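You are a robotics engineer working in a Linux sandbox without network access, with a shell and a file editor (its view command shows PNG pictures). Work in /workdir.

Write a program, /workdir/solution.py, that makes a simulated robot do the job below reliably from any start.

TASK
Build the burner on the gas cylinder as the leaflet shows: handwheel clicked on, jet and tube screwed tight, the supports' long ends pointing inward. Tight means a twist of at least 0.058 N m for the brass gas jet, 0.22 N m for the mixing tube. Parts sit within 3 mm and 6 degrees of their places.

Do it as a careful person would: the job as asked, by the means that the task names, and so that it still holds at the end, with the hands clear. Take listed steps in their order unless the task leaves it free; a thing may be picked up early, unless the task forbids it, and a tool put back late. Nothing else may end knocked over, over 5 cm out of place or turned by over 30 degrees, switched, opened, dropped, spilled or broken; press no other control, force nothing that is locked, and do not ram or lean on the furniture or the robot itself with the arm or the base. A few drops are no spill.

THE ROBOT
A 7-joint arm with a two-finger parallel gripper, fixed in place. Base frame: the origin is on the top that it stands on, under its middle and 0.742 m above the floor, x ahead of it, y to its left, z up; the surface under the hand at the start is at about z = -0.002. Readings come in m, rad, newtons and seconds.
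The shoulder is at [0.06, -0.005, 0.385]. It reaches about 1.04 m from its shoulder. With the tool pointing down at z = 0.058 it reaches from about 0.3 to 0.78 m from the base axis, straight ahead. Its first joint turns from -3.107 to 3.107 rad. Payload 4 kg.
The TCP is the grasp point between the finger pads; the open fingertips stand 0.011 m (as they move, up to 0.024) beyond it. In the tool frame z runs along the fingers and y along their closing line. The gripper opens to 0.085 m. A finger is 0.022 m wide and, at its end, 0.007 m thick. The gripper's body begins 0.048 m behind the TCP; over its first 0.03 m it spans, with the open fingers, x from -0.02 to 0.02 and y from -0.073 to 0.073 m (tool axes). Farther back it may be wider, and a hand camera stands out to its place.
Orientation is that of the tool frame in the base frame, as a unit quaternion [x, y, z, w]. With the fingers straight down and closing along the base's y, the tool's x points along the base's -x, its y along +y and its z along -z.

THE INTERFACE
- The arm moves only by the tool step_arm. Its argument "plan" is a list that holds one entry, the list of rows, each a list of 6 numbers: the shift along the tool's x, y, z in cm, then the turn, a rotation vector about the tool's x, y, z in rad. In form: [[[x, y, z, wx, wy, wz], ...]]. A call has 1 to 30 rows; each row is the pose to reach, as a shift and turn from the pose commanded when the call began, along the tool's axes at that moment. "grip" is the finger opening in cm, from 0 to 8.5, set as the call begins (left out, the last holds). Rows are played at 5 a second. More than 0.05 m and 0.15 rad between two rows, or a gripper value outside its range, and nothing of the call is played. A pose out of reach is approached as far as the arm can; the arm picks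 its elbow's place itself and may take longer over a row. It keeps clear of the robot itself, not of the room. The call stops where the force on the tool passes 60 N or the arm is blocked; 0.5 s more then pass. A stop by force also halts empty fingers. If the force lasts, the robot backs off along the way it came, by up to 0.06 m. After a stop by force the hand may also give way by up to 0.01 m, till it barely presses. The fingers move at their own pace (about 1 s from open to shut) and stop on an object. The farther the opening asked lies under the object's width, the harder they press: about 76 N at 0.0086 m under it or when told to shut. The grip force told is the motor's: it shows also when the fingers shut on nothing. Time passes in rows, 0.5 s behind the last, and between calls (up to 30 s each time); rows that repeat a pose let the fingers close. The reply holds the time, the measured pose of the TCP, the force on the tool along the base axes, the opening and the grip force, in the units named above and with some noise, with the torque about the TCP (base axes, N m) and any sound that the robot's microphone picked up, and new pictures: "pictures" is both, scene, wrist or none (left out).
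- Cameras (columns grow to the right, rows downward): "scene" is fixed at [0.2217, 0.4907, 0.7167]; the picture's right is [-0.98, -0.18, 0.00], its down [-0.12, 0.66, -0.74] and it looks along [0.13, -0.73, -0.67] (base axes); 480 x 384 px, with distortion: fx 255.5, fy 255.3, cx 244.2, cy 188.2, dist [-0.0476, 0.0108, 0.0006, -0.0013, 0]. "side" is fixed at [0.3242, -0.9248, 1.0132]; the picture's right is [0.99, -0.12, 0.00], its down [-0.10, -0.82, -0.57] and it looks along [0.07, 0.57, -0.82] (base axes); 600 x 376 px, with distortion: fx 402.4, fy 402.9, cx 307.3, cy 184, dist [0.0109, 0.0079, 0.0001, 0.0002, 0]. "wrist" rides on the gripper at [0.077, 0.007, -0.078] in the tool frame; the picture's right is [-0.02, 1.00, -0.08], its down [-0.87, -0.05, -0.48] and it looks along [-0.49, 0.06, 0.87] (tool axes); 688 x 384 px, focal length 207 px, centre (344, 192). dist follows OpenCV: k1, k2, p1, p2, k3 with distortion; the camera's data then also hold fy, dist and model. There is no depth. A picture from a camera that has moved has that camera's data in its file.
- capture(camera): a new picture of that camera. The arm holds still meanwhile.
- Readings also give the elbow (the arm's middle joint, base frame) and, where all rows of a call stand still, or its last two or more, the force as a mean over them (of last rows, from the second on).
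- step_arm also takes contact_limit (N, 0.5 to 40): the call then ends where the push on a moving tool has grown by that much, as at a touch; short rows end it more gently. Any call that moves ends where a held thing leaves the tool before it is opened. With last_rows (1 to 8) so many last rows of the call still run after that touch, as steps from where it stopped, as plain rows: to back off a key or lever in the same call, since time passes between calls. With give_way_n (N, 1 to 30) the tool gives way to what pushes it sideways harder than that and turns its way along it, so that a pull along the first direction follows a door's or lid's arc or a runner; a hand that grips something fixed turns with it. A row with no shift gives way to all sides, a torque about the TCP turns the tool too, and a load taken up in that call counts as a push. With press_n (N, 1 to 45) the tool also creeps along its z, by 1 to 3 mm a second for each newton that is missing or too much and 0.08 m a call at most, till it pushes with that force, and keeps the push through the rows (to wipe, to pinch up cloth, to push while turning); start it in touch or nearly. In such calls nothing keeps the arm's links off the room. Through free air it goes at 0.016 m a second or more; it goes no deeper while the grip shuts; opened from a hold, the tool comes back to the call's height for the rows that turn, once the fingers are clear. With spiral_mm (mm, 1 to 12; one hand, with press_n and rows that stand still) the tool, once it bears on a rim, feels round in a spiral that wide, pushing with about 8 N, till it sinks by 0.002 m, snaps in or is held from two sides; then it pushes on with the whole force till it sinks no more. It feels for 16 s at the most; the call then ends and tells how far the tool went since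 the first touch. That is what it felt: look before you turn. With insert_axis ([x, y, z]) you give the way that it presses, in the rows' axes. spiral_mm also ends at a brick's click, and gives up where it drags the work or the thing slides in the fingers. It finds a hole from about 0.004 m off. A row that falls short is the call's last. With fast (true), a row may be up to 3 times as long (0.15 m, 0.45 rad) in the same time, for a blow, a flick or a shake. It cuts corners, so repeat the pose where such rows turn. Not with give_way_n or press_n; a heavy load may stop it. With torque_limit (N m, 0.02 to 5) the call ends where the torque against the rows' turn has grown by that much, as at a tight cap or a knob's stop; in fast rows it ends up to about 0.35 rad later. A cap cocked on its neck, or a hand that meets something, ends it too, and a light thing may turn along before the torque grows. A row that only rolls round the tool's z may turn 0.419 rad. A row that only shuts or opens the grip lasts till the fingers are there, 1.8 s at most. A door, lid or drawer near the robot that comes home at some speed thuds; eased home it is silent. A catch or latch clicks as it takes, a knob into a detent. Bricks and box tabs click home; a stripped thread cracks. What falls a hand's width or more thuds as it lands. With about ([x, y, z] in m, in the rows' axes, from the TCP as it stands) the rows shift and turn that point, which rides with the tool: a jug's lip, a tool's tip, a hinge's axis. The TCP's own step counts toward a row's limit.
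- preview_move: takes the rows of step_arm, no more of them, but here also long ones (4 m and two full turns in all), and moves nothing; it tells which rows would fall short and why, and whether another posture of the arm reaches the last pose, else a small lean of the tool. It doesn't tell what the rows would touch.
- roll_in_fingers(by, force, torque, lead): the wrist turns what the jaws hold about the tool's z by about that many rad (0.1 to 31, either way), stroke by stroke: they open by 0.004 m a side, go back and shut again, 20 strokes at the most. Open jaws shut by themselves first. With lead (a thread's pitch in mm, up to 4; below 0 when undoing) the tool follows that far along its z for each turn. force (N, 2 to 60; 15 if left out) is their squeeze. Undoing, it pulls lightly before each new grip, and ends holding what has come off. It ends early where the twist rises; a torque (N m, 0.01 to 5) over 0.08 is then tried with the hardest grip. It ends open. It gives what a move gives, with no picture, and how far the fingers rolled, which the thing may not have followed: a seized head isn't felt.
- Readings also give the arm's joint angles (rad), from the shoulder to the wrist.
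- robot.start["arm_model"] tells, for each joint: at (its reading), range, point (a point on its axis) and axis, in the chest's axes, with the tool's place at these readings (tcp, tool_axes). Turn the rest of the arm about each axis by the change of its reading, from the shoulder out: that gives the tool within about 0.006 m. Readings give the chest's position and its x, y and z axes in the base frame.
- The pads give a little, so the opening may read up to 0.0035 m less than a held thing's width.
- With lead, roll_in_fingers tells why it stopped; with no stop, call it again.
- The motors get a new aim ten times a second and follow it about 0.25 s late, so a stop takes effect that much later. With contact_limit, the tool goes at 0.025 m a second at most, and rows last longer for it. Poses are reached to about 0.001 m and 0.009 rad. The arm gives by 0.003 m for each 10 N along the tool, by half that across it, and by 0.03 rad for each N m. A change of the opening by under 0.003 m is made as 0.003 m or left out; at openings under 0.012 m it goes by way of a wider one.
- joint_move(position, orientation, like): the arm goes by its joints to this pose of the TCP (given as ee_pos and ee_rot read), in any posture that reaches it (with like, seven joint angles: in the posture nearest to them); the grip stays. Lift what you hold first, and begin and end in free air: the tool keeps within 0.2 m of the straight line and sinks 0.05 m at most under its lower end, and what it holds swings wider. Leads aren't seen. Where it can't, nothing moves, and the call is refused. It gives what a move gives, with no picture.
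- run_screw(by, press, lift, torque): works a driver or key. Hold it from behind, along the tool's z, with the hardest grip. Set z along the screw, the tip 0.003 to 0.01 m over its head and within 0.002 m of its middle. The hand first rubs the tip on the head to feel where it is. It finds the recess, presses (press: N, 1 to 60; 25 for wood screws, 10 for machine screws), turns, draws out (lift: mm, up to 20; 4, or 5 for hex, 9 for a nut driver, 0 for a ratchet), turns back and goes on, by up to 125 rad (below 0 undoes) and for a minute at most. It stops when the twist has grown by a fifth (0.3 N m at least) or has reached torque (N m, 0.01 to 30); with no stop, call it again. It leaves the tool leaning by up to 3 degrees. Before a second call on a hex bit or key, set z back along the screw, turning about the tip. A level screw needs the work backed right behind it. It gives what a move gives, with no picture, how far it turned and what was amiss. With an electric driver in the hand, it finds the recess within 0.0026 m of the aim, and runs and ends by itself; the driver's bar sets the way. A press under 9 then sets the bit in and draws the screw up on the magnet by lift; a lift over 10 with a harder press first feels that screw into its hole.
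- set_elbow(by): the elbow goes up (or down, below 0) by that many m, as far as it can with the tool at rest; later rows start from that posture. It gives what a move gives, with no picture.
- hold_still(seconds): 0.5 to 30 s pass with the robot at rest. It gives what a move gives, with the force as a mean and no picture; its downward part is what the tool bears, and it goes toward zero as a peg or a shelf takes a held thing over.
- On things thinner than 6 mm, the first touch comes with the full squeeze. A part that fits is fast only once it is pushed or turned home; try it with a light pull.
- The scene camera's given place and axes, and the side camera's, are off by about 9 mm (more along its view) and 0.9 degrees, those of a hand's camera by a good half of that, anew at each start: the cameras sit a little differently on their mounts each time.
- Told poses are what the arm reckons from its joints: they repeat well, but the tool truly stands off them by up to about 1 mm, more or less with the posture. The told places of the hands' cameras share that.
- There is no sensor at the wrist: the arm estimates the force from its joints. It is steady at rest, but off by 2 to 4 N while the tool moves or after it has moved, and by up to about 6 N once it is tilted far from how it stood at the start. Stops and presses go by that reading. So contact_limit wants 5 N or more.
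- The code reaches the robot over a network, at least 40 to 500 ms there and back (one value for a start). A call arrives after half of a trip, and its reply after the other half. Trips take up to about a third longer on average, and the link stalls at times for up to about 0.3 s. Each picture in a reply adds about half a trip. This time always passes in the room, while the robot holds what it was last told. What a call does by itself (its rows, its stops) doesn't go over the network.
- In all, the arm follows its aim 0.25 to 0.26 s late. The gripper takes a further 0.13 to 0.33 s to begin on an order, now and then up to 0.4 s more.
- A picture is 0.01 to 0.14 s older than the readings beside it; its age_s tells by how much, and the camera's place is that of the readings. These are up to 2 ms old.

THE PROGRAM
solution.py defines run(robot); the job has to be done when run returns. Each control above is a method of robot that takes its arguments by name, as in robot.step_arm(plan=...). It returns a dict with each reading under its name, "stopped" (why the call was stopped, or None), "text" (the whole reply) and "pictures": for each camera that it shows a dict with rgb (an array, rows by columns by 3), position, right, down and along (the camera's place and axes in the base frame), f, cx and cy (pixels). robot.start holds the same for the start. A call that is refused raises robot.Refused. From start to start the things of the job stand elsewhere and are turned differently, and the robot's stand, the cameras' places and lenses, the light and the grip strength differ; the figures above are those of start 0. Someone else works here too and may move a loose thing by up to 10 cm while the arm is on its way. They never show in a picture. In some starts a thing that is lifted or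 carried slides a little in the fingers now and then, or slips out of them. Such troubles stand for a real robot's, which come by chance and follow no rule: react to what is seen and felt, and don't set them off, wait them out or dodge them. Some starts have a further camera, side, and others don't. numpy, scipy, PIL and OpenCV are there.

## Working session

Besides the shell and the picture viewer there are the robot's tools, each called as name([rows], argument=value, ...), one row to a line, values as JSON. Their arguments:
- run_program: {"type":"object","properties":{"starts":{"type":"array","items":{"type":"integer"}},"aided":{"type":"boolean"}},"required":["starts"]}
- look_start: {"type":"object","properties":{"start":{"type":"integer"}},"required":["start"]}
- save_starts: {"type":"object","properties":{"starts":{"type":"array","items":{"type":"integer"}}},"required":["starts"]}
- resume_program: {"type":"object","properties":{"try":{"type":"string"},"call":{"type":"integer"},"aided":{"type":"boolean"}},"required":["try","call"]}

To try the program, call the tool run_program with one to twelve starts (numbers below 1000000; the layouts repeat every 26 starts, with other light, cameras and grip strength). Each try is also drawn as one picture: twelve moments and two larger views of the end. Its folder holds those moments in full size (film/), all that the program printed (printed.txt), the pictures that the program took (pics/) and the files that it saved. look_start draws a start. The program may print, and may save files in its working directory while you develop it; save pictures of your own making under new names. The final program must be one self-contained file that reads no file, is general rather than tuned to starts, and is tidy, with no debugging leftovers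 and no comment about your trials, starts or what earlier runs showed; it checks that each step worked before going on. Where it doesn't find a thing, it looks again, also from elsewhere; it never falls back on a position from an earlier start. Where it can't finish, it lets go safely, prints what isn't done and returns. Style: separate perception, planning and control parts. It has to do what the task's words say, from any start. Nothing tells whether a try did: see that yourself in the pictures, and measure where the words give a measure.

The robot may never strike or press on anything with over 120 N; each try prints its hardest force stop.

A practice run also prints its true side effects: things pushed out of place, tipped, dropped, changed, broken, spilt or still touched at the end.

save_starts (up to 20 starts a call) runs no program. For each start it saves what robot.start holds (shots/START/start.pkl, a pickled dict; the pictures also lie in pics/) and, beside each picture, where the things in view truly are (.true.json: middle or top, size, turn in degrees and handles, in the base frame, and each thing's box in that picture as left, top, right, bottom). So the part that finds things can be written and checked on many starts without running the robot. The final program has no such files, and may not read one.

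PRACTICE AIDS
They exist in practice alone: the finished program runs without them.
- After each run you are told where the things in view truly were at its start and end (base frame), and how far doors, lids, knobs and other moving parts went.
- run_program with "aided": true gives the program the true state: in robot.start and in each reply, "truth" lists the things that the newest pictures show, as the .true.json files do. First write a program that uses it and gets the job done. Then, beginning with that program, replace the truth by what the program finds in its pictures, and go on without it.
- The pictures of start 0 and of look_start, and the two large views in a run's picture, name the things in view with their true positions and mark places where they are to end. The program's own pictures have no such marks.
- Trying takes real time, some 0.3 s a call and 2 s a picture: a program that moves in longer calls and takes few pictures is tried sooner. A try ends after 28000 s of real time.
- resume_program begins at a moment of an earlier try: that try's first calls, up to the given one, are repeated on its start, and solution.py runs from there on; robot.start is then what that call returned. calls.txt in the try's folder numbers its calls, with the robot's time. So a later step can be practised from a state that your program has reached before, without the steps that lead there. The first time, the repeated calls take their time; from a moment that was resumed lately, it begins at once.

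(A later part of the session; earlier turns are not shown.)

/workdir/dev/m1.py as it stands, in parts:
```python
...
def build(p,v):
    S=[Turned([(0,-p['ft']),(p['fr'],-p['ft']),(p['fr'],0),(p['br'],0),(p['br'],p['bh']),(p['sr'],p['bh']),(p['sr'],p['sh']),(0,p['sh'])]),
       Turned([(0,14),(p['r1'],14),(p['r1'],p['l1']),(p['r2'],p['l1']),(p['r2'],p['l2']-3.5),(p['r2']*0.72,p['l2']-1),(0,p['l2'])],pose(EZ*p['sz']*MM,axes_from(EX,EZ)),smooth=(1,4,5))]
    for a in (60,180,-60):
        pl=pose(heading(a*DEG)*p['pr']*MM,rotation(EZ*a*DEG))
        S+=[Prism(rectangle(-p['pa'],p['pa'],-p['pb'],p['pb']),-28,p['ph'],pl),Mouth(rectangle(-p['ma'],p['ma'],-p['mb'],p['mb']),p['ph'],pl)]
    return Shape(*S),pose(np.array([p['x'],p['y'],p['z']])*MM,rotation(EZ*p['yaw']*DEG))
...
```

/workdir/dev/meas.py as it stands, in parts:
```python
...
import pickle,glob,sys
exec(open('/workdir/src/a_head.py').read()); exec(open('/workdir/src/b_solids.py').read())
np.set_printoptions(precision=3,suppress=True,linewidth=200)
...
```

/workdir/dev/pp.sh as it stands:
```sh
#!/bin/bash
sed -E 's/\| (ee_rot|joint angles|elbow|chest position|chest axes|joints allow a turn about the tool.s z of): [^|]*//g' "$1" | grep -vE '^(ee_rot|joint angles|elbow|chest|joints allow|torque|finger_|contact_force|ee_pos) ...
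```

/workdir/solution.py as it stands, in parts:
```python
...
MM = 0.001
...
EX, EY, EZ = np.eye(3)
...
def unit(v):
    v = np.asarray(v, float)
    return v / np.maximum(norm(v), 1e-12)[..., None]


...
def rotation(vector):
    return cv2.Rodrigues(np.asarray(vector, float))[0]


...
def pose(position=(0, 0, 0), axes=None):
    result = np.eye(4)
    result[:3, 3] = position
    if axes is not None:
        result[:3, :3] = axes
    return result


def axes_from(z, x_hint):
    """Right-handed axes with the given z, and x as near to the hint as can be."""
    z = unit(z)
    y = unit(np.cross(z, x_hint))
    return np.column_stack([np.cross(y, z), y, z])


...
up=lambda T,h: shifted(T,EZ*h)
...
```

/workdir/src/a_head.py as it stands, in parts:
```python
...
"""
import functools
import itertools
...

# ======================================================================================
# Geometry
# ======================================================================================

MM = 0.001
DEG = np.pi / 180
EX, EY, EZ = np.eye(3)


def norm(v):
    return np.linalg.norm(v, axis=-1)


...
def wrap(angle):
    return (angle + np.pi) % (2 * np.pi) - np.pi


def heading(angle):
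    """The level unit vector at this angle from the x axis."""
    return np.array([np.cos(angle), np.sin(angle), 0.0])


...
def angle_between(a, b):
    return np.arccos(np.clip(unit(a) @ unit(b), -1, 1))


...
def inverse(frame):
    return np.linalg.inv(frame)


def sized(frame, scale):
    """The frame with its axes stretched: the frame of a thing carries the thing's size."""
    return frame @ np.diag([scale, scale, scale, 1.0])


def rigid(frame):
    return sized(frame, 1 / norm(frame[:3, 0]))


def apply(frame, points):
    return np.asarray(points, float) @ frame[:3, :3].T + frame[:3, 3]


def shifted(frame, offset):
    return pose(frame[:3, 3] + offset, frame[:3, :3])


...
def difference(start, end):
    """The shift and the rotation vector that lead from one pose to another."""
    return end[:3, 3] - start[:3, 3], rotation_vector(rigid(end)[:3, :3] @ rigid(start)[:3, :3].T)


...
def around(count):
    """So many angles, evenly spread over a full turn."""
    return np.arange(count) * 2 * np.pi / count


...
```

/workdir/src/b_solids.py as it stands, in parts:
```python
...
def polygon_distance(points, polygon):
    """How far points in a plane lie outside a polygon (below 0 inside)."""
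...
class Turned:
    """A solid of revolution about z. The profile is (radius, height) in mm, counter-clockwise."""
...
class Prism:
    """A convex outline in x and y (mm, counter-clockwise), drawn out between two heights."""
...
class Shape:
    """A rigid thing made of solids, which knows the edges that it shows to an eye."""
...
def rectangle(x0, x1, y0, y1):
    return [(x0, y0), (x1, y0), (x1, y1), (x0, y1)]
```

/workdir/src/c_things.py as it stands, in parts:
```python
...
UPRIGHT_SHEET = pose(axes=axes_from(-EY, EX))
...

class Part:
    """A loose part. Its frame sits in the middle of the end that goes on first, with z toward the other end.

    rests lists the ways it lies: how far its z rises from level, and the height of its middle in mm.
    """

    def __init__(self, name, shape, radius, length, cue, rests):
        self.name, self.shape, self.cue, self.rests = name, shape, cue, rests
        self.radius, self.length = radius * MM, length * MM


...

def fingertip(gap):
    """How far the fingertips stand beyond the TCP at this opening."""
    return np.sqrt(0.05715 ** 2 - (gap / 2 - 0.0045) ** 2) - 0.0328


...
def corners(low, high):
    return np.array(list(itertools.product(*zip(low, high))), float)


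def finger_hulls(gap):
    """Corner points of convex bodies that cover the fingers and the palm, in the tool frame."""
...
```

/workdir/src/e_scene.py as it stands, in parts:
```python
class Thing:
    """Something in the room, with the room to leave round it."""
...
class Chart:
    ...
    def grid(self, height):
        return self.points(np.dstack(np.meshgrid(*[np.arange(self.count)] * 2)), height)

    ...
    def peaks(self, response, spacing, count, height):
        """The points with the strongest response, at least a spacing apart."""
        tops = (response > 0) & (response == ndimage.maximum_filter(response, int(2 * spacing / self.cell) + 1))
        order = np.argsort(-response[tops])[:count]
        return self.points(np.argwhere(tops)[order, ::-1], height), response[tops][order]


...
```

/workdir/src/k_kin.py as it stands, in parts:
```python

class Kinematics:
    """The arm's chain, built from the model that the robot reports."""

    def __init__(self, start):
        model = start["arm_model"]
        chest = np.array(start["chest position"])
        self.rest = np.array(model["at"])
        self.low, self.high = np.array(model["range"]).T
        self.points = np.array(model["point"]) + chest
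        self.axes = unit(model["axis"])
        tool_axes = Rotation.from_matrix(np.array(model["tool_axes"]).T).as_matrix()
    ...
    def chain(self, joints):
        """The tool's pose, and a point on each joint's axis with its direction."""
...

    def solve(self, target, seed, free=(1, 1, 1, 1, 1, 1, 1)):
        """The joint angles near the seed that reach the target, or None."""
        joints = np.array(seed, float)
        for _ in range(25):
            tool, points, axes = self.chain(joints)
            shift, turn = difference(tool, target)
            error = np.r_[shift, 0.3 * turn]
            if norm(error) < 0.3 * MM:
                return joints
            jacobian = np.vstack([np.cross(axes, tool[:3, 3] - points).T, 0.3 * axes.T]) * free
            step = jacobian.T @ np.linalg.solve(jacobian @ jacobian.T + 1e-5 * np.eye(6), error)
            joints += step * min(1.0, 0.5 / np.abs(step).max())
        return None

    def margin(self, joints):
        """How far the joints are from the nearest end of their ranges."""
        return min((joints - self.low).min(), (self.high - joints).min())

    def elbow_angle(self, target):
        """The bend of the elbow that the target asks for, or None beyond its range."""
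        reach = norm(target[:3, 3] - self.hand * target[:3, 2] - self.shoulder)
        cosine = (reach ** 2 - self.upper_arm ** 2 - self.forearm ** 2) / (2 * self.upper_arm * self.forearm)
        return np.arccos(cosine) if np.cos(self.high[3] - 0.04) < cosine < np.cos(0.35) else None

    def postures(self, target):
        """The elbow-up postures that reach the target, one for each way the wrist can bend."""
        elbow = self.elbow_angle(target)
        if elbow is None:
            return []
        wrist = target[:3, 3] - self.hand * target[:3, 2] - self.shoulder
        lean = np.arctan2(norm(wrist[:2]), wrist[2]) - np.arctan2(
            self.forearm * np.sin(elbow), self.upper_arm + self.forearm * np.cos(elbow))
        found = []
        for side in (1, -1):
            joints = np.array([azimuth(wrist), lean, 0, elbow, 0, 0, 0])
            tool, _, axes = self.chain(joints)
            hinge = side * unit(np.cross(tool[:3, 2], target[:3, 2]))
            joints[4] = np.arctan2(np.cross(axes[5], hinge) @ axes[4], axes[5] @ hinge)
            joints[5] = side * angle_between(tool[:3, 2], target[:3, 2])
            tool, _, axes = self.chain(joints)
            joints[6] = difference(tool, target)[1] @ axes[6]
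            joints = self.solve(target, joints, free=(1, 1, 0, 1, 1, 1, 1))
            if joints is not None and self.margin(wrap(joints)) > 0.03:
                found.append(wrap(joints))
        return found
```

```bash
cd /workdir && grep -h -i -E "slip|left the|leaves|lost" runs/*/printed.txt | sed -E 's/\| (ee_rot|joint angles|elbow|chest position|chest axes): [^|]*//g' | cut -c1-600 | head; echo; grep -h -o -E "(stopped|heard)[^|]*" runs/*/printed.txt | sed -E 's/[0-9.]+/N/g' | sort | uniq -c | cut -c1-400; grep -A14 -E "^== (12|24|8|22|10) " dev/survey.txt | grep -E "==|tube|board|jet|support" | cut -c1-150
```

```text
      1 heard: snap
      2 stopped in row N: it sank and bears again, or is held from two sides; the commanded pose is now the measured one
      3 stopped in row N: the force on the tool changed by as much as was asked; the commanded pose now lies on the row's line, as far along as the tool got
      1 stopped', 'text', 'taken', 'truth', 'pictures'])
      1 stopped', 'text', 'time', 'ee_pos', 'ee_rot', 'contact_force', 'torque', 'finger_gap', 'finger_force', 'joint angles', 'elbow', "joints allow a turn about the tool's z of", 'chest position', 'chest axes', 'truth', 'pictures', 'arm_model'])
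      1 stopped': 'the twist at the wrist rose to the torque asked for', 'text': 'time: N\nee_pos: [N, -N, N]\nee_rot: [-N, N, N, -N]\ncontact_force: [N, N, N]\nmean force: [N, N, N]\ntorque: [-N, N, N]\nfinger_gap: N\nfinger_force: N\njoint angles: [-N, N, N, N, -N, N, -N]\nelbow: [N, -N, N]\nchest position: [N, -N, N]\nchest axes: [[N, N, N], [N, N, N], [N, N, N]]\nfingers rolled: N\nstrokes: N\
     19 stopped: the twist at the wrist rose to the torque asked for
== 8 [0.4759, 0.2629, 0.4047] [0.0, 1.0, 0.001, 0.001] [('scene', (384, 480), 254.6), ('wrist', (384, 688), 197.7), ('side', (376, 600), 446.3)]
    brass gas jet  [0.161, -0.002, 0.006] [0.015, 0.014, 0.018] -34.0 90 [-0.001, 0.013] 
    mixing tube    [0.329, -0.057, 0.013] [0.032, 0.03, 0.055] 151.0 94 [-0.005, 0.03] 
    pan support    [0.149, 0.393, 0.066] [0.073, 0.006, 0.109] -85.0 4 [0.01, 0.123] 
    pan support    [0.208, 0.398, 0.066] [0.073, 0.006, 0.109] -85.0 4 [0.01, 0.123] 
    pan support    [0.267, 0.404, 0.067] [0.073, 0.006, 0.109] -85.0 3 [0.01, 0.123] 
== 9 [0.4491, -0.0939, 0.3918] [0.0, 1.0, 0.0, 0.001] [('scene', (384, 480), 220.7), ('wrist', (384, 688), 209.2), ('side', (376, 600), 482.7)]
    brass gas jet  [0.483, -0.048, 0.003] [0.015, 0.014, 0.017] -179.0 90 [-0.004, 0.01] 
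== 10 [0.4052, -0.2157, 0.4824] [0.0, 1.0, 0.0, 0.0] [('scene', (384, 480), 224.9), ('wrist', (384, 688), 176.9), ('side', (376, 600), 427.3)]
    brass gas jet  [0.154, -0.408, 0.005] [0.014, 0.013, 0.017] 77.0 90 [-0.002, 0.012] 
    mixing tube    [0.312, -0.622, 0.011] [0.03, 0.028, 0.051] 158.0 94 [-0.005, 0.028] 
    pan support    [0.289, -0.085, 0.062] [0.069, 0.006, 0.103] -78.0 3 [0.009, 0.115] 
    pan support    [0.344, -0.073, 0.062] [0.069, 0.006, 0.103] -78.0 3 [0.009, 0.115] 
    pan support    [0.4, -0.073, 0.062] [0.069, 0.006, 0.103] 93.0 3 [0.009, 0.115] 
== 11 [0.1909, -0.3242, 0.484] [0.0, 1.0, 0.0, 0.0] [('scene', (384, 480), 207.2), ('wrist', (384, 688), 173.4), ('side', (376, 600), 513.3)]
    brass gas jet  [0.54, -0.4, 0.001] [0.014, 0.013, 0.017] -79.0 90 [-0.005, 0.008] 
    mixing tube    [0.361, -0.154, 0.008] [0.03, 0.029, 0.052] -6.0 94 [-0.009, 0.024] 
== 12 [0.397, -0.2322, 0.4836] [0.0, 1.0, 0.0, 0.0] [('scene', (384, 480), 241.0), ('wrist', (384, 688), 176.0), ('side', (376, 600), 315.2)]
    mixing tube    [0.638, 0.042, 0.023] [0.03, 0.028, 0.051] 137.0 94 [0.007, 0.039] 
    pan support    [0.251, 0.119, 0.062] [0.068, 0.006, 0.102] 23.0 3 [0.009, 0.115] 
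    pan support    [0.273, 0.068, 0.062] [0.068, 0.006, 0.102] 23.0 3 [0.009, 0.115] 
    pan support    [0.294, 0.017, 0.062] [0.068, 0.006, 0.102] 23.0 3 [0.009, 0.115] 
== 13 [0.221, 0.4032, 0.4188] [-0.002, 1.0, 0.0, 0.0] [('scene', (384, 480), 206.5), ('wrist', (384, 688), 171.6), ('side', (376, 600), 512.4)]
    brass gas jet  [0.105, 0.464, 0.004] [0.015, 0.014, 0.018] -134.0 90 [-0.003, 0.011] 
    mixing tube    [0.407, 0.333, 0.011] [0.032, 0.03, 0.055] 1.0 94 [-0.006, 0.028] 
    pan support    [0.215, 0.205, 0.065] [0.074, 0.006, 0.11] 53.0 4 [0.008, 0.122] 
== 22 [0.4423, -0.0694, 0.4426] [0.0, 1.0, 0.0, 0.0] [('scene', (384, 480), 196.5), ('wrist', (384, 688), 170.1), ('side', (376, 600), 460.1)]
    brass gas jet  [0.465, 0.028, -0.003] [0.015, 0.014, 0.018] -164.0 90 [-0.01, 0.004] 
    mixing tube    [0.413, 0.049, 0.004] [0.032, 0.03, 0.055] 27.0 94 [-0.013, 0.021] 
    pan support    [0.489, -0.517, 0.058] [0.074, 0.006, 0.11] 57.0 3 [0.001, 0.115] 
    pan support    [0.539, -0.55, 0.058] [0.074, 0.006, 0.11] 57.0 4 [0.001, 0.115] 
    pan support    [0.589, -0.583, 0.058] [0.074, 0.006, 0.11] 57.0 4 [0.001, 0.115] 
    parts board    [0.445, -0.096, 0.003] [0.149, 0.064, 0.026] 121.0 0 [-0.01, 0.016] 
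== 23 [0.3592, -0.2862, 0.4871] [0.0, 1.0, 0.001, -0.001] [('scene', (384, 480), 187.2), ('wrist', (384, 688), 166.3), ('side', (376, 600), 416.8)]
    brass gas jet  [0.115, -0.334, -0.002] [0.015, 0.014, 0.018] -14.0 90 [-0.009, 0.005] 
== 24 [0.3458, -0.266, 0.4979] [0.0, 1.0, 0.0, -0.001] [('scene', (384, 480), 208.9), ('wrist', (384, 688), 208.9), ('side', (376, 600), 463.0)]
    brass gas jet  [0.716, -0.529, 0.005] [0.015, 0.014, 0.018] -10.0 90 [-0.002, 0.012] 
    mixing tube    [0.363, -0.506, 0.024] [0.031, 0.03, 0.054] -61.0 95 [0.006, 0.041] 
    pan support    [0.318, -0.165, 0.065] [0.073, 0.006, 0.108] -52.0 3 [0.009, 0.122] 
    pan support    [0.364, -0.129, 0.065] [0.073, 0.006, 0.108] -52.0 3 [0.009, 0.122] 
    pan support    [0.411, -0.093, 0.065] [0.073, 0.006, 0.108] -52.0 3 [0.009, 0.122] 
== 25 [0.0788, -0.4338, 0.4627] [0.0, 1.0, 0.0, 0.0] [('scene', (384, 480), 222.7), ('wrist', (384, 688), 197.4), ('side', (376, 600), 498.2)]
    brass gas jet  [0.581, -0.513, 0.005] [0.014, 0.013, 0.017] 132.0 90 [-0.002, 0.011] 
    mixing tube    [0.365, -0.388, 0.011] [0.03, 0.029, 0.052] -37.0 94 [-0.005, 0.027] 
```

```bash
cd /workdir && cat dev/x1.py dev/x2.py dev/x7.py | head -90; bash dev/pp.sh runs/016_start0/printed.txt 420 | head -50
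```

```text
V0=pose((0.38314,-0.21629,0.1823),rotation(EZ*-145.2*DEG))
def run(robot):
    a=A(robot)
    def say(n): print('##',n,a.last['text'].replace('\n',' | '))
    def loc(n): print('  @',n,apply(inverse(V0),a.T[:3,3])/MM,'F',a.last['contact_force'],'gap',a.last['finger_gap'],a.last['finger_force'],a.last['stopped'])
    def grip(g): a.last=robot.step_arm(plan=[[[0]*6]],grip=g); 
    up=lambda T,h: shifted(T,EZ*h)
    # wheel
    G=down(np.array([.351,-.469,.026+.012]),61*DEG)
    a.jm(up(G,.25)); grip(5.5); a.go(G); grip(2.0); say('wheel grip'); a.snap('w'); a.go(up(G,.25)); a.snap('w')
    P=down(apply(V0,np.array([110.3+12+8,0,-21.07+12])*MM),-145.2*DEG)
    a.jm(up(P,.1)); a.go(P); a.go(P); a.snap('w'); loc('pre')
    a.last=robot.step_arm(plan=[[[0]*6]*15],press_n=8,insert_axis=[-1,0,0]); say('press8'); loc('8'); a.snap('w')
    a.last=robot.step_arm(plan=[[[0]*6]*10],press_n=20,insert_axis=[-1,0,0]); say('press20'); loc('20')
    a.last=robot.step_arm(plan=[[[0]*6]*10],press_n=40,insert_axis=[-1,0,0]); say('press40'); loc('40'); a.snap('w')
    a.go(a.T@pose(EX*.006),step=.002); loc('back')
    grip(5.5); a.snap('w'); a.go(up(a.T,.05)); a.snap('w'); a.go(up(a.T,.1))
    # jet
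    J=pose((.559,-.481,.005),axes_from(heading(-42*DEG),EZ))
    ph=38*DEG
    z=-EZ*np.cos(ph)-J[:3,2]*np.sin(ph)
    G=pose(J[:3,3]-z*.021+EZ*.003,axes_from(z,J[:3,2]))
    a.jm(up(G,.25)); grip(3.5); a.go(up(G,.03)); a.snap('j'); a.go(G,contact_limit=10); say('jet down'); grip(0.5); say('jet grip'); a.snap('j'); a.go(up(G,.3)); a.snap('j')
    H=inverse(G)@J; print('H',H)
    pickle.dump(H,open('H.pk','wb'))
def run(robot):
    print(robot.start.keys())
    if 'arm_model' not in robot.start: robot.start['arm_model']=pickle.load(open('/workdir/shots/0/start.pkl','rb'))['arm_model']
    a=B(robot)
    a.jm(down(np.array([.45,-.42,.3]),-42*DEG))
    w=a.relay((.559,-.481,.005),-42*DEG,(.50,-.47,.005),-132*DEG,3.5,.0205)
    t=find(w,'jet'); print(t)
    J=pose(t['centre'],axes_from(heading(-132*DEG),EZ))
    ph=35*DEG
    z=-EZ*np.cos(ph)-J[:3,2]*np.sin(ph)
    R=axes_from(z,J[:3,2])
    G=pose(J[:3,3]-R@np.array([.005,0,.021]),R)
    a.jm(up(G,.1)); a.go(up(G,.03)); a.snap('j'); a.go(G,contact_limit=10); a.say('jet down'); H=inverse(a.T)@J@pose(-EZ*.0085); a.grip(0.5); a.say('jet grip'); a.snap('j'); a.go(up(G,.2)); print(find(a.snap('j'),'jet'),(a.T@H@pose(EZ*.0085))[:3,3])
    print('H',repr(H))
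    for az in (120,-120,100,140):
        P=V0@pose(EZ*.030,axes_from(EZ,-heading(az*DEG)))@pose(axes=rotation(EZ*np.pi))@inverse(H)
        print(az,inverse(V0)[:3,:3]@P[:3,2],a.k.postures(P))
    P=V0@pose(EZ*.030,axes_from(EZ,heading(-120*DEG)))@inverse(H)
    P=V0@pose(EZ*.030,axes_from(EZ,heading(0*DEG)))@inverse(H)
    a.jm(up(P,.12)); a.go(P); a.go(P); print(find(a.snap('j'),'jet')); a.loc('pre',H)
    ax=(-H[:3,2]).tolist()
    a.last=robot.step_arm(plan=[[[0]*6]*15],press_n=6,insert_axis=ax); a.say('press6'); a.loc('6',H); print(find(a.snap('j'),'jet'))
def run(robot):
    a=B(robot); tr,press=helpers(a)
    name='jet' if a.last['finger_gap']<.028 else 'tube'
    tr('j',name)
    for t in ((.07,.1,.1,.13,.16,.2,.25,.3,.4,.6) if name=='jet' else (.22,.3,.3,.36,.45,.55,.7,.9,1.3)):
        a.last=robot.roll_in_fingers(by=3,force=15,torque=t,lead=1.0); a.say('roll%.2f'%t); tr('j',name)
   T [-0.0505 -0.318  28.7   ] 0 -92.0 [0.185, 0.238]
## roll0.22 time: 413.7 | ee_pos: [0.3828, -0.2161, 0.2371] | contact_force: [0.1, -0.5, -3.0] | mean force: [-0.1, -0.64, -2.92] | torque: [0.04, 0.07, 0.09] | finger_gap: 0.0344 | finger_force: 0.0 | fingers rolled: 0.035 | strokes: 2 | stopped: the twist at the wrist rose to the torque asked for
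   T [-0.0505 -0.318  28.7   ] 0 -93.0 [0.185, 0.238]
## roll0.30 time: 426.4 | ee_pos: [0.383, -0.2161, 0.237] | contact_force: [0.2, 3.1, -1.2] | mean force: [0.35, 2.86, -1.21] | torque: [-0.45, 0.14, 0.03] | finger_gap: 0.0348 | finger_force: 0.1 | fingers rolled: 0.035 | strokes: 2 | stopped: the twist at the wrist rose to the torque asked for
   T [-0.0505 -0.318  28.7   ] 0 -91.0 [0.185, 0.238]
## roll0.30 time: 438.9 | ee_pos: [0.3832, -0.2163, 0.237] | contact_force: [-0.8, 0.1, 0.3] | mean force: [-0.67, 0.09, 0.0] | torque: [-0.01, -0.01, 0.2] | finger_gap: 0.034 | finger_force: 0.1 | fingers rolled: 0.035 | strokes: 2 | stopped: the twist at the wrist rose to the torque asked for
   T [-0.0505 -0.318  28.7   ] 0 -91.0 [0.185, 0.238]
## roll0.36 time: 451.7 | ee_pos: [0.3831, -0.2162, 0.2368] | contact_force: [0.6, 2.6, -0.3] | mean force: [0.58, 2.56, -0.3] | torque: [-0.34, 0.13, 0.2] | finger_gap: 0.0348 | finger_force: 0.1 | fingers rolled: 0.14 | strokes: 2 | stopped: the twist at the wrist rose to the torque asked for
   T [-0.0505 -0.318  28.7   ] 0 -90.0 [0.185, 0.238]
## roll0.45 time: 464.4 | ee_pos: [0.3831, -0.2162, 0.2367] | contact_force: [0.9, 1.0, -0.1] | mean force: [0.97, 0.93, -0.06] | torque: [-0.17, 0.17, 0.06] | finger_gap: 0.0344 | finger_force: 0.2 | fingers rolled: 0.035 | strokes: 2 | stopped: the twist at the wrist rose to the torque asked for
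   T [-0.0505 -0.318  28.7   ] 0 -92.0 [0.185, 0.238]
## roll0.55 time: 483.0 | ee_pos: [0.3831, -0.216, 0.2365] | contact_force: [0.3, 1.7, -0.6] | mean force: [0.18, 1.52, -0.73] | torque: [-0.21, 0.13, 0.18] | finger_gap: 0.034 | finger_force: 0.0 | fingers rolled: 0.122 | strokes: 2 | stopped: the twist at the wrist rose to the torque asked for
   T [-0.0505 -0.318  28.7   ] 0 -91.0 [0.185, 0.238]
## roll0.70 time: 504.9 | ee_pos: [0.3833, -0.2158, 0.2365] | contact_force: [0.7, 0.3, -2.1] | mean force: [0.81, 0.49, -2.3] | torque: [-0.04, 0.17, 0.07] | finger_gap: 0.0348 | finger_force: 0.1 | fingers rolled: 0.192 | strokes: 2 | stopped: the twist at the wrist rose to the torque asked for
   T [-0.0505 -0.318  28.7   ] 0 -89.0 [0.185, 0.238]
## roll0.90 time: 521.6 | ee_pos: [0.3833, -0.2158, 0.2364] | contact_force: [0.8, 1.3, -1.1] | mean force: [1.02, 1.24, -0.9] | torque: [-0.16, 0.1, 0.12] | finger_gap: 0.0348 | finger_force: 0.0 | fingers rolled: 0.995 | strokes: 2 | stopped: the twist at the wrist rose to the torque asked for
   T [-0.0505 -0.318  28.7   ] 0 -90.0 [0.185, 0.238]
## roll1.30 time: 541.7 | ee_pos: [0.3841, -0.2164, 0.2367] | contact_force: [1.4, 0.2, -2.1] | mean force: [1.46, 0.17, -2.01] | torque: [0.01, 0.26, 0.08] | finger_gap: 0.0344 | finger_force: 0.1 | fingers rolled: 3.002 | strokes: 3
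   T [-0.0505 -0.318  28.7   ] 0 -93.0 [0.185, 0.238]
```

```bash
cd /workdir && df -h . | tail -1; du -sh runs; ls runs/007_start27/pics | head -8; cat runs/007_start27/pics/$(ls runs/007_start27/pics | grep -m1 'wrist.json'); head -12 runs/007_start27/calls.txt | cut -c1-200
python - <<'EOF'
import re
p='/workdir/src/c_things.py'
s=open(p).read()
a=s.index('class Part:'); b=s.index('def fingertip')
new='''class Grip:
    """A way to pinch a part: at a point (mm), along a closing line, over a width (mm).

    reach is how far the fingertips go below that point (mm); fits says whether the part can be put on like this.
    """

    def __init__(self, point, line, width, reach, fits=True):
        self.point, self.line, self.fits = np.array(point) * MM, line, fits
        self.width, self.reach = width * MM, reach * MM


class Part:
    """A loose part. Its frame sits in the middle of the end that goes on first, with z toward the other end.

    rests lists which of its directions point up when it lies; stroke is how far it slides onto its place (mm).
    """

    def __init__(self, name, colour, shape, rests, grips, stroke, round_=True):
        self.name, self.colour, self.shape, self.rests, self.grips = name, colour, shape, rests, grips
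        self.stroke, self.round = stroke * MM, round_

    def spins(self, frame):
        """The frames in which the part looks the same."""
        return [frame @ pose(axes=rotation(angle * EZ)) for angle in around(24 if self.round else 1)]

    def lying(self, up, spot, scale, turns):
        """The frames of the part at rest on a spot with the given direction up, turned in so many ways."""
        axes = axes_from(up, EX if abs(up[2]) == 1 else EZ).T * scale
        foot = np.r_[(axes @ self.shape.middle)[:2], (self.shape.corners @ axes[2]).min()]
        return [pose(spot, rotation(angle * EZ)) @ pose(-foot, axes)
                for angle in around(1 if abs(up[2]) == 1 else turns)]


WHEEL = Part(
    "handwheel", "red",
    Shape(Turned([(0, 12), (4.2, 12), (4.2, 0), (15.85, 0), (15.85, 13.4), (15.5, 21.8), (13, 24), (0, 24)],
                 smooth=(1, 5))),
    [EX, EZ, -EZ], [Grip((0, 0, 12), EY, 32, 10), Grip((0, 0, 12), EZ, 24, 10, fits=False)], 13.6)
JET = Part(
    "gas jet", "brass",
    Shape(Turned([(0, 8), (3.3, 8), (3.3, 0), (7.05, 0), (7.05, 9.2), (7.05, 13.1), (2.4, 17), (0, 17)], smooth=(1,))),
    [EX, EZ, -EZ], [Grip((0, 0, 8), EY, 14.1, 5.6), Grip((0, 0, 8.5), EZ, 17, 5.6, fits=False)], 5.3)
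SHIELD = Part(
    "wind shield", "steel",
    Shape(Turned([(8.2, 0), (22, 0), (62.8, 11.8), (62.8, 25.4), (59.6, 25.4), (59.6, 14.5), (23.2, 3.2), (8.2, 3.2)])),
    [EZ], [Grip((60.8, 0, 21.2), EX, 4, 5)], 32.3)
TUBE = Part(
    "mixing tube", "steel",
    Shape(Turned([(8, 0), (15.2, 0), (15.2, 10), (11.6, 10), (11.6, 52.7), (8, 52.7)])),
    [unit(EX - 0.07 * EZ), EZ, -EZ], [Grip((0, 0, 34), EY, 23.2, 10.5), Grip((0, 0, 26.35), EZ, 52.7, 9, fits=False)],
    22.9)
HEAD = Part(
    "burner head", "brass",
    Shape(Turned([(12.2, 0), (17, 0), (17, 12), (28, 13.6), (28, 27.3), (21.45, 27.3), (21.45, 21.4), (6.3, 21.4),
                  (6.3, 15), (12.2, 15)])),
    [EZ, EX, -EZ], [Grip((0, 0, 20.5), EY, 56, 9), Grip((0, 0, 19), EY, 56, 6.5)], 13.8)
CAP = Part(
    "burner cap", "black",
    Shape(Turned([(0, 0), (20.5, 0), (20.5, 6), (27.8, 6), (27.8, 14.3), (0, 16.4)])),
    [EZ, EX, -EZ], [Grip((0, 0, 10.2), EY, 55.6, 3.2), Grip((0, 0, 9.5), EY, 55.6, 5.5, fits=False)], 5.7)
SUPPORT = Part(
    "pan support", "black",
    Shape(Prism(rectangle(-6.35, 6.35, 0, 93.2), -2.95, 2.95, UPRIGHT_SHEET, plain=(2,)),
          Prism([(-50.2, 106), (-50.2, 101.3), (-33.5, 93.2), (11.8, 93.2), (21.2, 98.8), (21.2, 106)],
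                -2.95, 2.95, UPRIGHT_SHEET)),
    [EY, -EY], [Grip((0, 0, 97), EY, 5.9, 14), Grip((0, 0, 70), EX, 12.7, 2.2)], 24.4, round_=False)


'''
s=s[:a]+new+s[b:]
s+='''

WRIST_HULLS = [corners(low, high) * MM for low, high in (
    ((59, -12, -92), (94, 12, -59)), ((-52, -16, -97), (-28, 16, -56)),
    ((-32, -32, -100), (32, 32, -70)), ((-42, -46, -140), (75, 46, -100)))]
'''
open(p,'w').write(s)
EOF
```

```text
/dev/vda        252G  2.1G   80G   3% /
548M	runs
000_scene.json
000_scene.png
000_side.json
000_side.png
000_wrist.json
000_wrist.png
001_wrist.json
001_wrist.png
{"position": [0.1952, 0.3757, 0.5137], "right": [0.0523, 0.9984, 0.0244], "down": [0.902, -0.0578, 0.4277], "along": [0.4285, -0.0003, -0.9035], "f": 179.3, "cx": 344.0, "cy": 192.0, "age_s": 0.038}1 0.1 s capture
2 2.6 s step_arm
3 2.9 s capture
4 5.7 s step_arm
5 5.9 s capture
6 8.8 s step_arm
7 9.0 s capture
8 16.9 s joint_move
9 17.1 s capture
10 20.0 s joint_move
11 20.2 s capture
12 23.1 s joint_move
```

```bash
cd /workdir && sed -i 's/^import functools/import collections\nimport functools/' src/a_head.py && cat > src/l_plan.py <<'EOF'


class Setback(Exception):
    """A step didn't work; the message says what was seen or felt."""


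Hold = collections.namedtuple("Hold", "part grip frame")  # frame: the part in the tool frame
Berth = collections.namedtuple("Berth", "cost frame way free loaded")  # postures just off the part's frame
Transfer = collections.namedtuple("Transfer", "cost hold pick place")

WIDE_OPEN = 0.085
GRIP_PLAY = 16 * MM  # how much wider than a part the fingers come and go
STANDOFF = 0.05  # where the straight approach to a part begins
STEEPEST = 66 * DEG
PAD_HALF_WIDTH = 11 * MM
SIGHT_LINE = unit((-0.38, -0.04, 0.92))  # from the camera, between the open fingers, in the tool frame
JOINT_LEVERS = np.array([0.8, 0.8, 0.6, 0.6, 0.3, 0.33, 0.1])


@functools.cache
def hand_points(gap_mm):
    """Points all over the hand, in the tool frame, and the room that each of them wants."""
    hulls = finger_hulls(gap_mm * MM) + WRIST_HULLS
    points = np.vstack(hulls + [np.linspace(a, b, 5) for hull in hulls for a, b in itertools.combinations(hull, 2)])
    margins = 0.5 * MM + 0.1 * (fingertip(gap_mm * MM) - points[:, 2])
    cells = np.where(margins < 2 * MM, 3 * MM, 12 * MM)[:, None]
    kept = np.unique(np.round(points / cells) * cells, axis=0, return_index=True)[1]
    return points[kept], margins[kept]


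def width_of(hold):
    return hold.grip.width * size_of(hold.frame)


def tilt_cost(tool):
    return (angle_between(tool[:3, 2], -EZ) / (40 * DEG)) ** 2 + (tool[2, 1] / 0.25) ** 2


def hold_with(part, scale, grip, axes, lean):
    """The hold with these tool axes (in the part's frame); a leaning hand pinches with its pads' lower corners."""
    aside = max(PAD_HALF_WIDTH - grip.reach / max(2 * abs(np.sin(lean)), 1e-6), 0)
    depth = (grip.reach * scale - (PAD_HALF_WIDTH - aside) * abs(np.sin(lean))) / np.cos(lean)
    on_pad = np.array([-np.sign(lean) * aside, 0, fingertip(grip.width * scale) - depth])
    return Hold(part, grip, pose(on_pad, axes.T * scale) @ pose(-grip.point))


def fouls_part(hold):
    """Whether the hand would meet the part elsewhere than at the pinch."""
    width = width_of(hold)
    for gap, back, least in ((width, 0, -1.5 * MM), (width + GRIP_PLAY, 0, MM), (width + GRIP_PLAY, 0.02, MM)):
        points = apply(inverse(hold.frame), hand_points(round(gap / MM))[0] - back * EZ)
        if hold.part.shape.distance(points).min() < least:
            return True
    return False


def holds(thing):
    """Each hold that can be had on the thing as it lies, with the frames of the thing that allow it."""
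    spins = thing.part.spins(thing.frame)
    for grip, side, angle in itertools.product(thing.part.grips, (1, -1), around(20)):
        line = side * grip.line
        approach = rotation(angle * line) @ (-EX if line[2] else -EZ)
        axes = np.column_stack([np.cross(line, approach), line, approach])
        by_lean = collections.defaultdict(list)
        for frame in spins:
            rises = rigid(frame)[2, :3] @ axes
            if -rises[2] > np.cos(STEEPEST) and abs(rises[1]) < 0.55:
                by_lean[round(np.arctan2(rises[0], -rises[2]) / (6 * DEG))].append(frame)
        for lean, frames in by_lean.items():
            yield hold_with(thing.part, size_of(thing.frame), grip, axes, lean * 6 * DEG), frames


class Planner:
    """Chooses postures, routes and grasps that keep clear of what the scene holds."""

    def __init__(self, kinematics, scene):
        self.kinematics, self.scene = kinematics, scene

    def room(self, joints, gap, hold=None, ignored=None, headroom=0.0):
        """How much room each point of the arm has to spare."""
        tool, pivots, _ = self.kinematics.chain(joints)
        hand, margins = hand_points(round(gap / MM))
        arm = np.vstack([np.linspace(apply(tool, -0.18 * EZ), pivots[5], 4), np.linspace(pivots[5], pivots[3], 8)])
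        load = apply(tool @ hold.frame, hold.part.shape.corners) if hold else np.zeros((0, 3))
        points = np.vstack([apply(tool, hand), arm, load])
        distances = np.minimum(self.scene.distance(points, ignored), points[:, 2] - self.scene.floor - headroom)
        return distances - np.r_[margins, np.full(len(arm), 0.07), np.zeros(len(load))]

    def strain(self, joints):
        """A cost for postures near the ends of the joints' ranges."""
        return max(0, 1 - self.kinematics.margin(joints) / 0.4) + 0.15 * abs(joints[4]) + 0.03 * abs(joints[6])

    def raised(self, joints, height):
        """A posture like this one with the hand higher up."""
        tool = shifted(self.kinematics.chain(joints)[0], height * EZ)
        found = self.kinematics.follow(tool, joints)
        return joints - np.eye(7)[1] * height / 0.7 if found is None else found

    def route(self, start, goal, gap, hold):
        """The postures to pass through, ending with the goal; farther from its ends, a route keeps more room."""
        ends = np.array([self.kinematics.chain(joints)[0][:2, 3] for joints in (start, goal)])
        slack = min(0, *[self.room(joints, gap, hold).min() for joints in (start, goal)]) - 2 * MM

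        def roomy(joints):
            away = norm(ends - self.kinematics.chain(joints)[0][:2, 3]).min()
            room = self.room(joints, gap, hold, headroom=np.clip(away - 0.06, 0, self.scene.headroom))
            return room.min() > slack + min(0.03, 0.2 * away)

        @functools.cache
        def passable(a, b):
            count = 2 + int(norm(np.subtract(a, b) * JOINT_LEVERS) / 0.02)
            return all(roomy(joints) for joints in np.linspace(a, b, count))

        ups, downs = ([joints] + [self.raised(joints, height) for height in (0.05, 0.12, 0.2, 0.3)]
                      for joints in (start, goal))
        tucked = [np.r_[joints[0], 0.15, 0, 1.35, joints[4:]] for joints in (start, (start + goal) / 2, goal)]
        routes = [list(dict.fromkeys(map(tuple, [start, up, *middle, down, goal])))
                  for up, middle, down in itertools.product(ups, ([], tucked[1:2], tucked[::2]), downs)]
        for stops in sorted(routes, key=lambda stops: np.sum(0.3 + np.abs(np.diff(stops, axis=0)).max(axis=1))):
            if all(passable(a, b) for a, b in itertools.pairwise(stops)):
                return np.array(stops[1:])
        raise Setback("there is no clear way for the arm")

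    def lookouts(self, joints, camera, point, distance, slant, earlier=(), apart=0.0):
        """Postures that show a point from about this slant, seen from it apart from the earlier views; best first."""
        now = self.kinematics.chain(joints)[0]
        leans = [np.zeros(3)] + [tilt * DEG * heading(angle) for tilt in (18, 36, 54) for angle in around(10)]
        choices = []
        for lean, roll in itertools.product(leans, around(12)):
            axes = rotation(lean) @ axes_from(-EZ, heading(roll))
            sight = axes @ SIGHT_LINE
            tool = pose(point - distance * sight - axes @ camera.mount[:3, 3], axes)
            if all(angle_between(sight, point - view.eye) > apart for view in earlier):
                cost = (norm(lean) / (40 * DEG)) ** 2 + ((angle_between(sight, -EZ) - slant) / (15 * DEG)) ** 2
                choices.append((cost + 0.2 * norm((axes - now[:3, :3]).ravel()), tool))
        found = []
        for cost, tool in sorted(choices, key=first):
            for posture in self.kinematics.postures(tool):
                if (not self.scene.hides(point, apply(tool, camera.mount[:3, 3]))
                        and self.room(posture, WIDE_OPEN).min() > 0.015):
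                    found.append((cost + self.strain(posture) + 0.25 * np.abs(posture - joints).max(), posture))
            if len(found) >= 10:
                break
        return [posture for _, posture in sorted(found, key=first)]

    def berth(self, hold, frame, way, ignored):
        """How the hand gets to a part in this frame, empty along its fingers and loaded along the way; or None."""
        tool, width = frame @ inverse(hold.frame), width_of(hold)
        steps = [(tool, width), (tool, width + GRIP_PLAY), (shifted(tool, way / 2), width),
                 (tool @ pose(-STANDOFF / 2 * EZ), width + GRIP_PLAY),
                 (tool @ pose(-STANDOFF * EZ), width + GRIP_PLAY), (shifted(tool, way), width)]
        for posture in self.kinematics.postures(tool):
            cost, postures = tilt_cost(tool), []
            for target, gap in steps:
                joints = self.kinematics.follow(target, posture)
                room = None if joints is None else self.room(joints, gap, ignored=ignored)
                if room is None or room.min() < 0:
                    break
                cost += (self.strain(joints) + np.sum(np.maximum(1 - room / 0.012, 0)) / 30) / len(steps)
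                postures.append(joints)
            else:
                return Berth(cost, frame, way, *postures[-2:])
        return None

    def best_berth(self, hold, frames, way, ignored):
        berths = (self.berth(hold, frame, way, ignored) for frame in frames
                  if angle_between((frame @ inverse(hold.frame))[:3, 2], -EZ) < STEEPEST)
        return min(filter(None, berths), key=first, default=None)

    def transfer(self, thing, goal, fitting):
        """The best way to take the thing to the goal in one hold, or None; the goal is on the burner if fitting."""
        part = thing.part
        goals = part.spins(goal)
        way = unit(goal[:3, 2]) * (part.stroke + 0.025) if fitting else STANDOFF * EZ
        choices = []
        for hold, frames in holds(thing):
            if hold.grip.fits or not fitting:
                tilts = [min(tilt_cost(frame @ inverse(hold.frame)) for frame in ends) for ends in (frames, goals)]
                choices.append((sum(tilts) + part.grips.index(hold.grip), hold, frames))
        best = None
        for least, hold, frames in sorted(choices, key=first):
            if best and least > best.cost - 0.5:
                break
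            pick = not fouls_part(hold) and self.best_berth(hold, frames, STANDOFF * EZ, thing)
            place = pick and self.best_berth(hold, goals, way, thing)
            if place:
                found = Transfer(pick.cost + place.cost + part.grips.index(hold.grip), hold, pick, place)
                best = min(best or found, found, key=first)
        return best

    def free_spots(self, ignored):
        """A few roomy spots on the table within easy reach."""
        points = ROOM.grid(self.scene.level + 0.01)
        easy = np.abs(norm(points[..., :2]) - 0.55) < 0.17
        merit = np.zeros(easy.shape)
        merit[easy] = np.minimum(self.scene.distance(points[easy], ignored, 0.2), 0.2)
        merit[easy] -= 0.2 * np.abs(norm(points[easy, :2]) - 0.55)
        return ROOM.peaks(merit, 0.08, 3, self.scene.level)[0]

    def detour(self, thing, goal):
        """A transfer to a free spot, where the thing lies fit to be put on, or at least nearer the right way up."""
        part, upward = thing.part, unit(goal[2, :3])
        for up in sorted(part.rests, key=lambda up: angle_between(up, upward)):
            nearer = angle_between(up, upward) < angle_between(thing.frame[2, :3], upward) - 60 * DEG
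            for spot in self.free_spots(thing):
                choices = []
                for frame in part.lying(up, spot, size_of(goal), 8):
                    there = self.transfer(thing, frame, False)
                    onward = there and self.transfer(Thing(part.shape, frame, part=part), goal, True)
                    if onward or (there and nearer):
                        choices.append((there.cost + (onward.cost if onward else 20), there))
                if choices:
                    return min(choices, key=first)[1]
        return None
EOF
python - <<'EOF'
p='/workdir/src/a_head.py'
s=open(p).read()
s=s.replace('''def rigid(frame):
    return sized(frame, 1 / norm(frame[:3, 0]))
''','''def size_of(frame):
    return norm(frame[:3, 0])


def rigid(frame):
    return sized(frame, 1 / size_of(frame))
''')
s=s.replace('''def norm(v):''','''def first(row):
    return row[0]


def norm(v):''')
open(p,'w').write(s)
p='/workdir/src/k_kin.py'
s=open(p).read()
s=s.replace('''

class Kinematics:''','''

# ======================================================================================
# Planning
# ======================================================================================

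class Kinematics:''',1)
a=s.index('    def solve'); b=s.index('    def margin')
s=s[:a]+'''    def follow(self, target, seed):
        """The joint angles near the seed that reach the target with the upper arm's roll kept, or None."""
        joints = np.array(seed, float)
        for _ in range(25 if self.elbow_angle(target) else 0):
            tool, points, axes = self.chain(joints)
            shift, turn = difference(tool, target)
            error = np.r_[shift, 0.3 * turn]
            if norm(error) < 0.3 * MM:
                return joints if self.margin(joints) > 0.03 else None
            jacobian = np.vstack([np.cross(axes, tool[:3, 3] - points).T, 0.3 * axes.T]) * (1, 1, 0, 1, 1, 1, 1)
            step = jacobian.T @ np.linalg.solve(jacobian @ jacobian.T + 1e-5 * np.eye(6), error)
            joints += step * min(1.0, 0.5 / np.abs(step).max())
        return None

'''+s[b:]
s=s.replace('''            joints = self.solve(target, joints, free=(1, 1, 0, 1, 1, 1, 1))
            if joints is not None and self.margin(wrap(joints)) > 0.03:
                found.append(wrap(joints))
        return found''','''            found.append(self.follow(target, joints))
        return sorted((joints for joints in found if joints is not None), key=lambda joints: abs(joints[4]))''')
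open(p,'w').write(s)
EOF
cat > src/h_known.py <<'EOF'


class Scene:
    """What is known of the room."""

    def __init__(self):
        self.things = [Thing(ROBOT_STAND, pose())]
        self.palette = self.table = self.bounds = self.valve = None
        self.level = 0.0  # the table's height
        self.floor = 0.29  # the hand stays above this height, which is lowered once the tall things are known
        self.headroom = 0.0  # and this much higher on its longer ways

    def set_table(self, table):
        """Walls may stand at the table's edges, so the arm stays over the table or its own base."""
        base = np.array([0.2 * heading(angle)[:2] for angle in around(8)])
        self.table = table
        self.bounds = cv2.convexHull(np.vstack([table, base]).astype(np.float32))[:, 0].astype(float)

    def distance(self, points, ignored=None, sight=0.1):
        """How far the points are from the things and the walls; things beyond the sight may be passed over."""
        distances = -polygon_distance(points[:, :2], self.bounds)
        for thing in self.things:
            near = norm(points - thing.middle) < thing.shape.reach + sight
            if thing is not ignored and near.any():
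                distances[near] = np.minimum(distances[near], thing.distance(points[near]))
        return distances

    def hides(self, point, eye):
        """Whether a thing other than those at the point stands between it and the eye."""
        return any(thing.distance(point[None])[0] > 0.015 and thing.hides(point[None], eye)[0] for thing in self.things)
EOF
```

```text
(no output)
```

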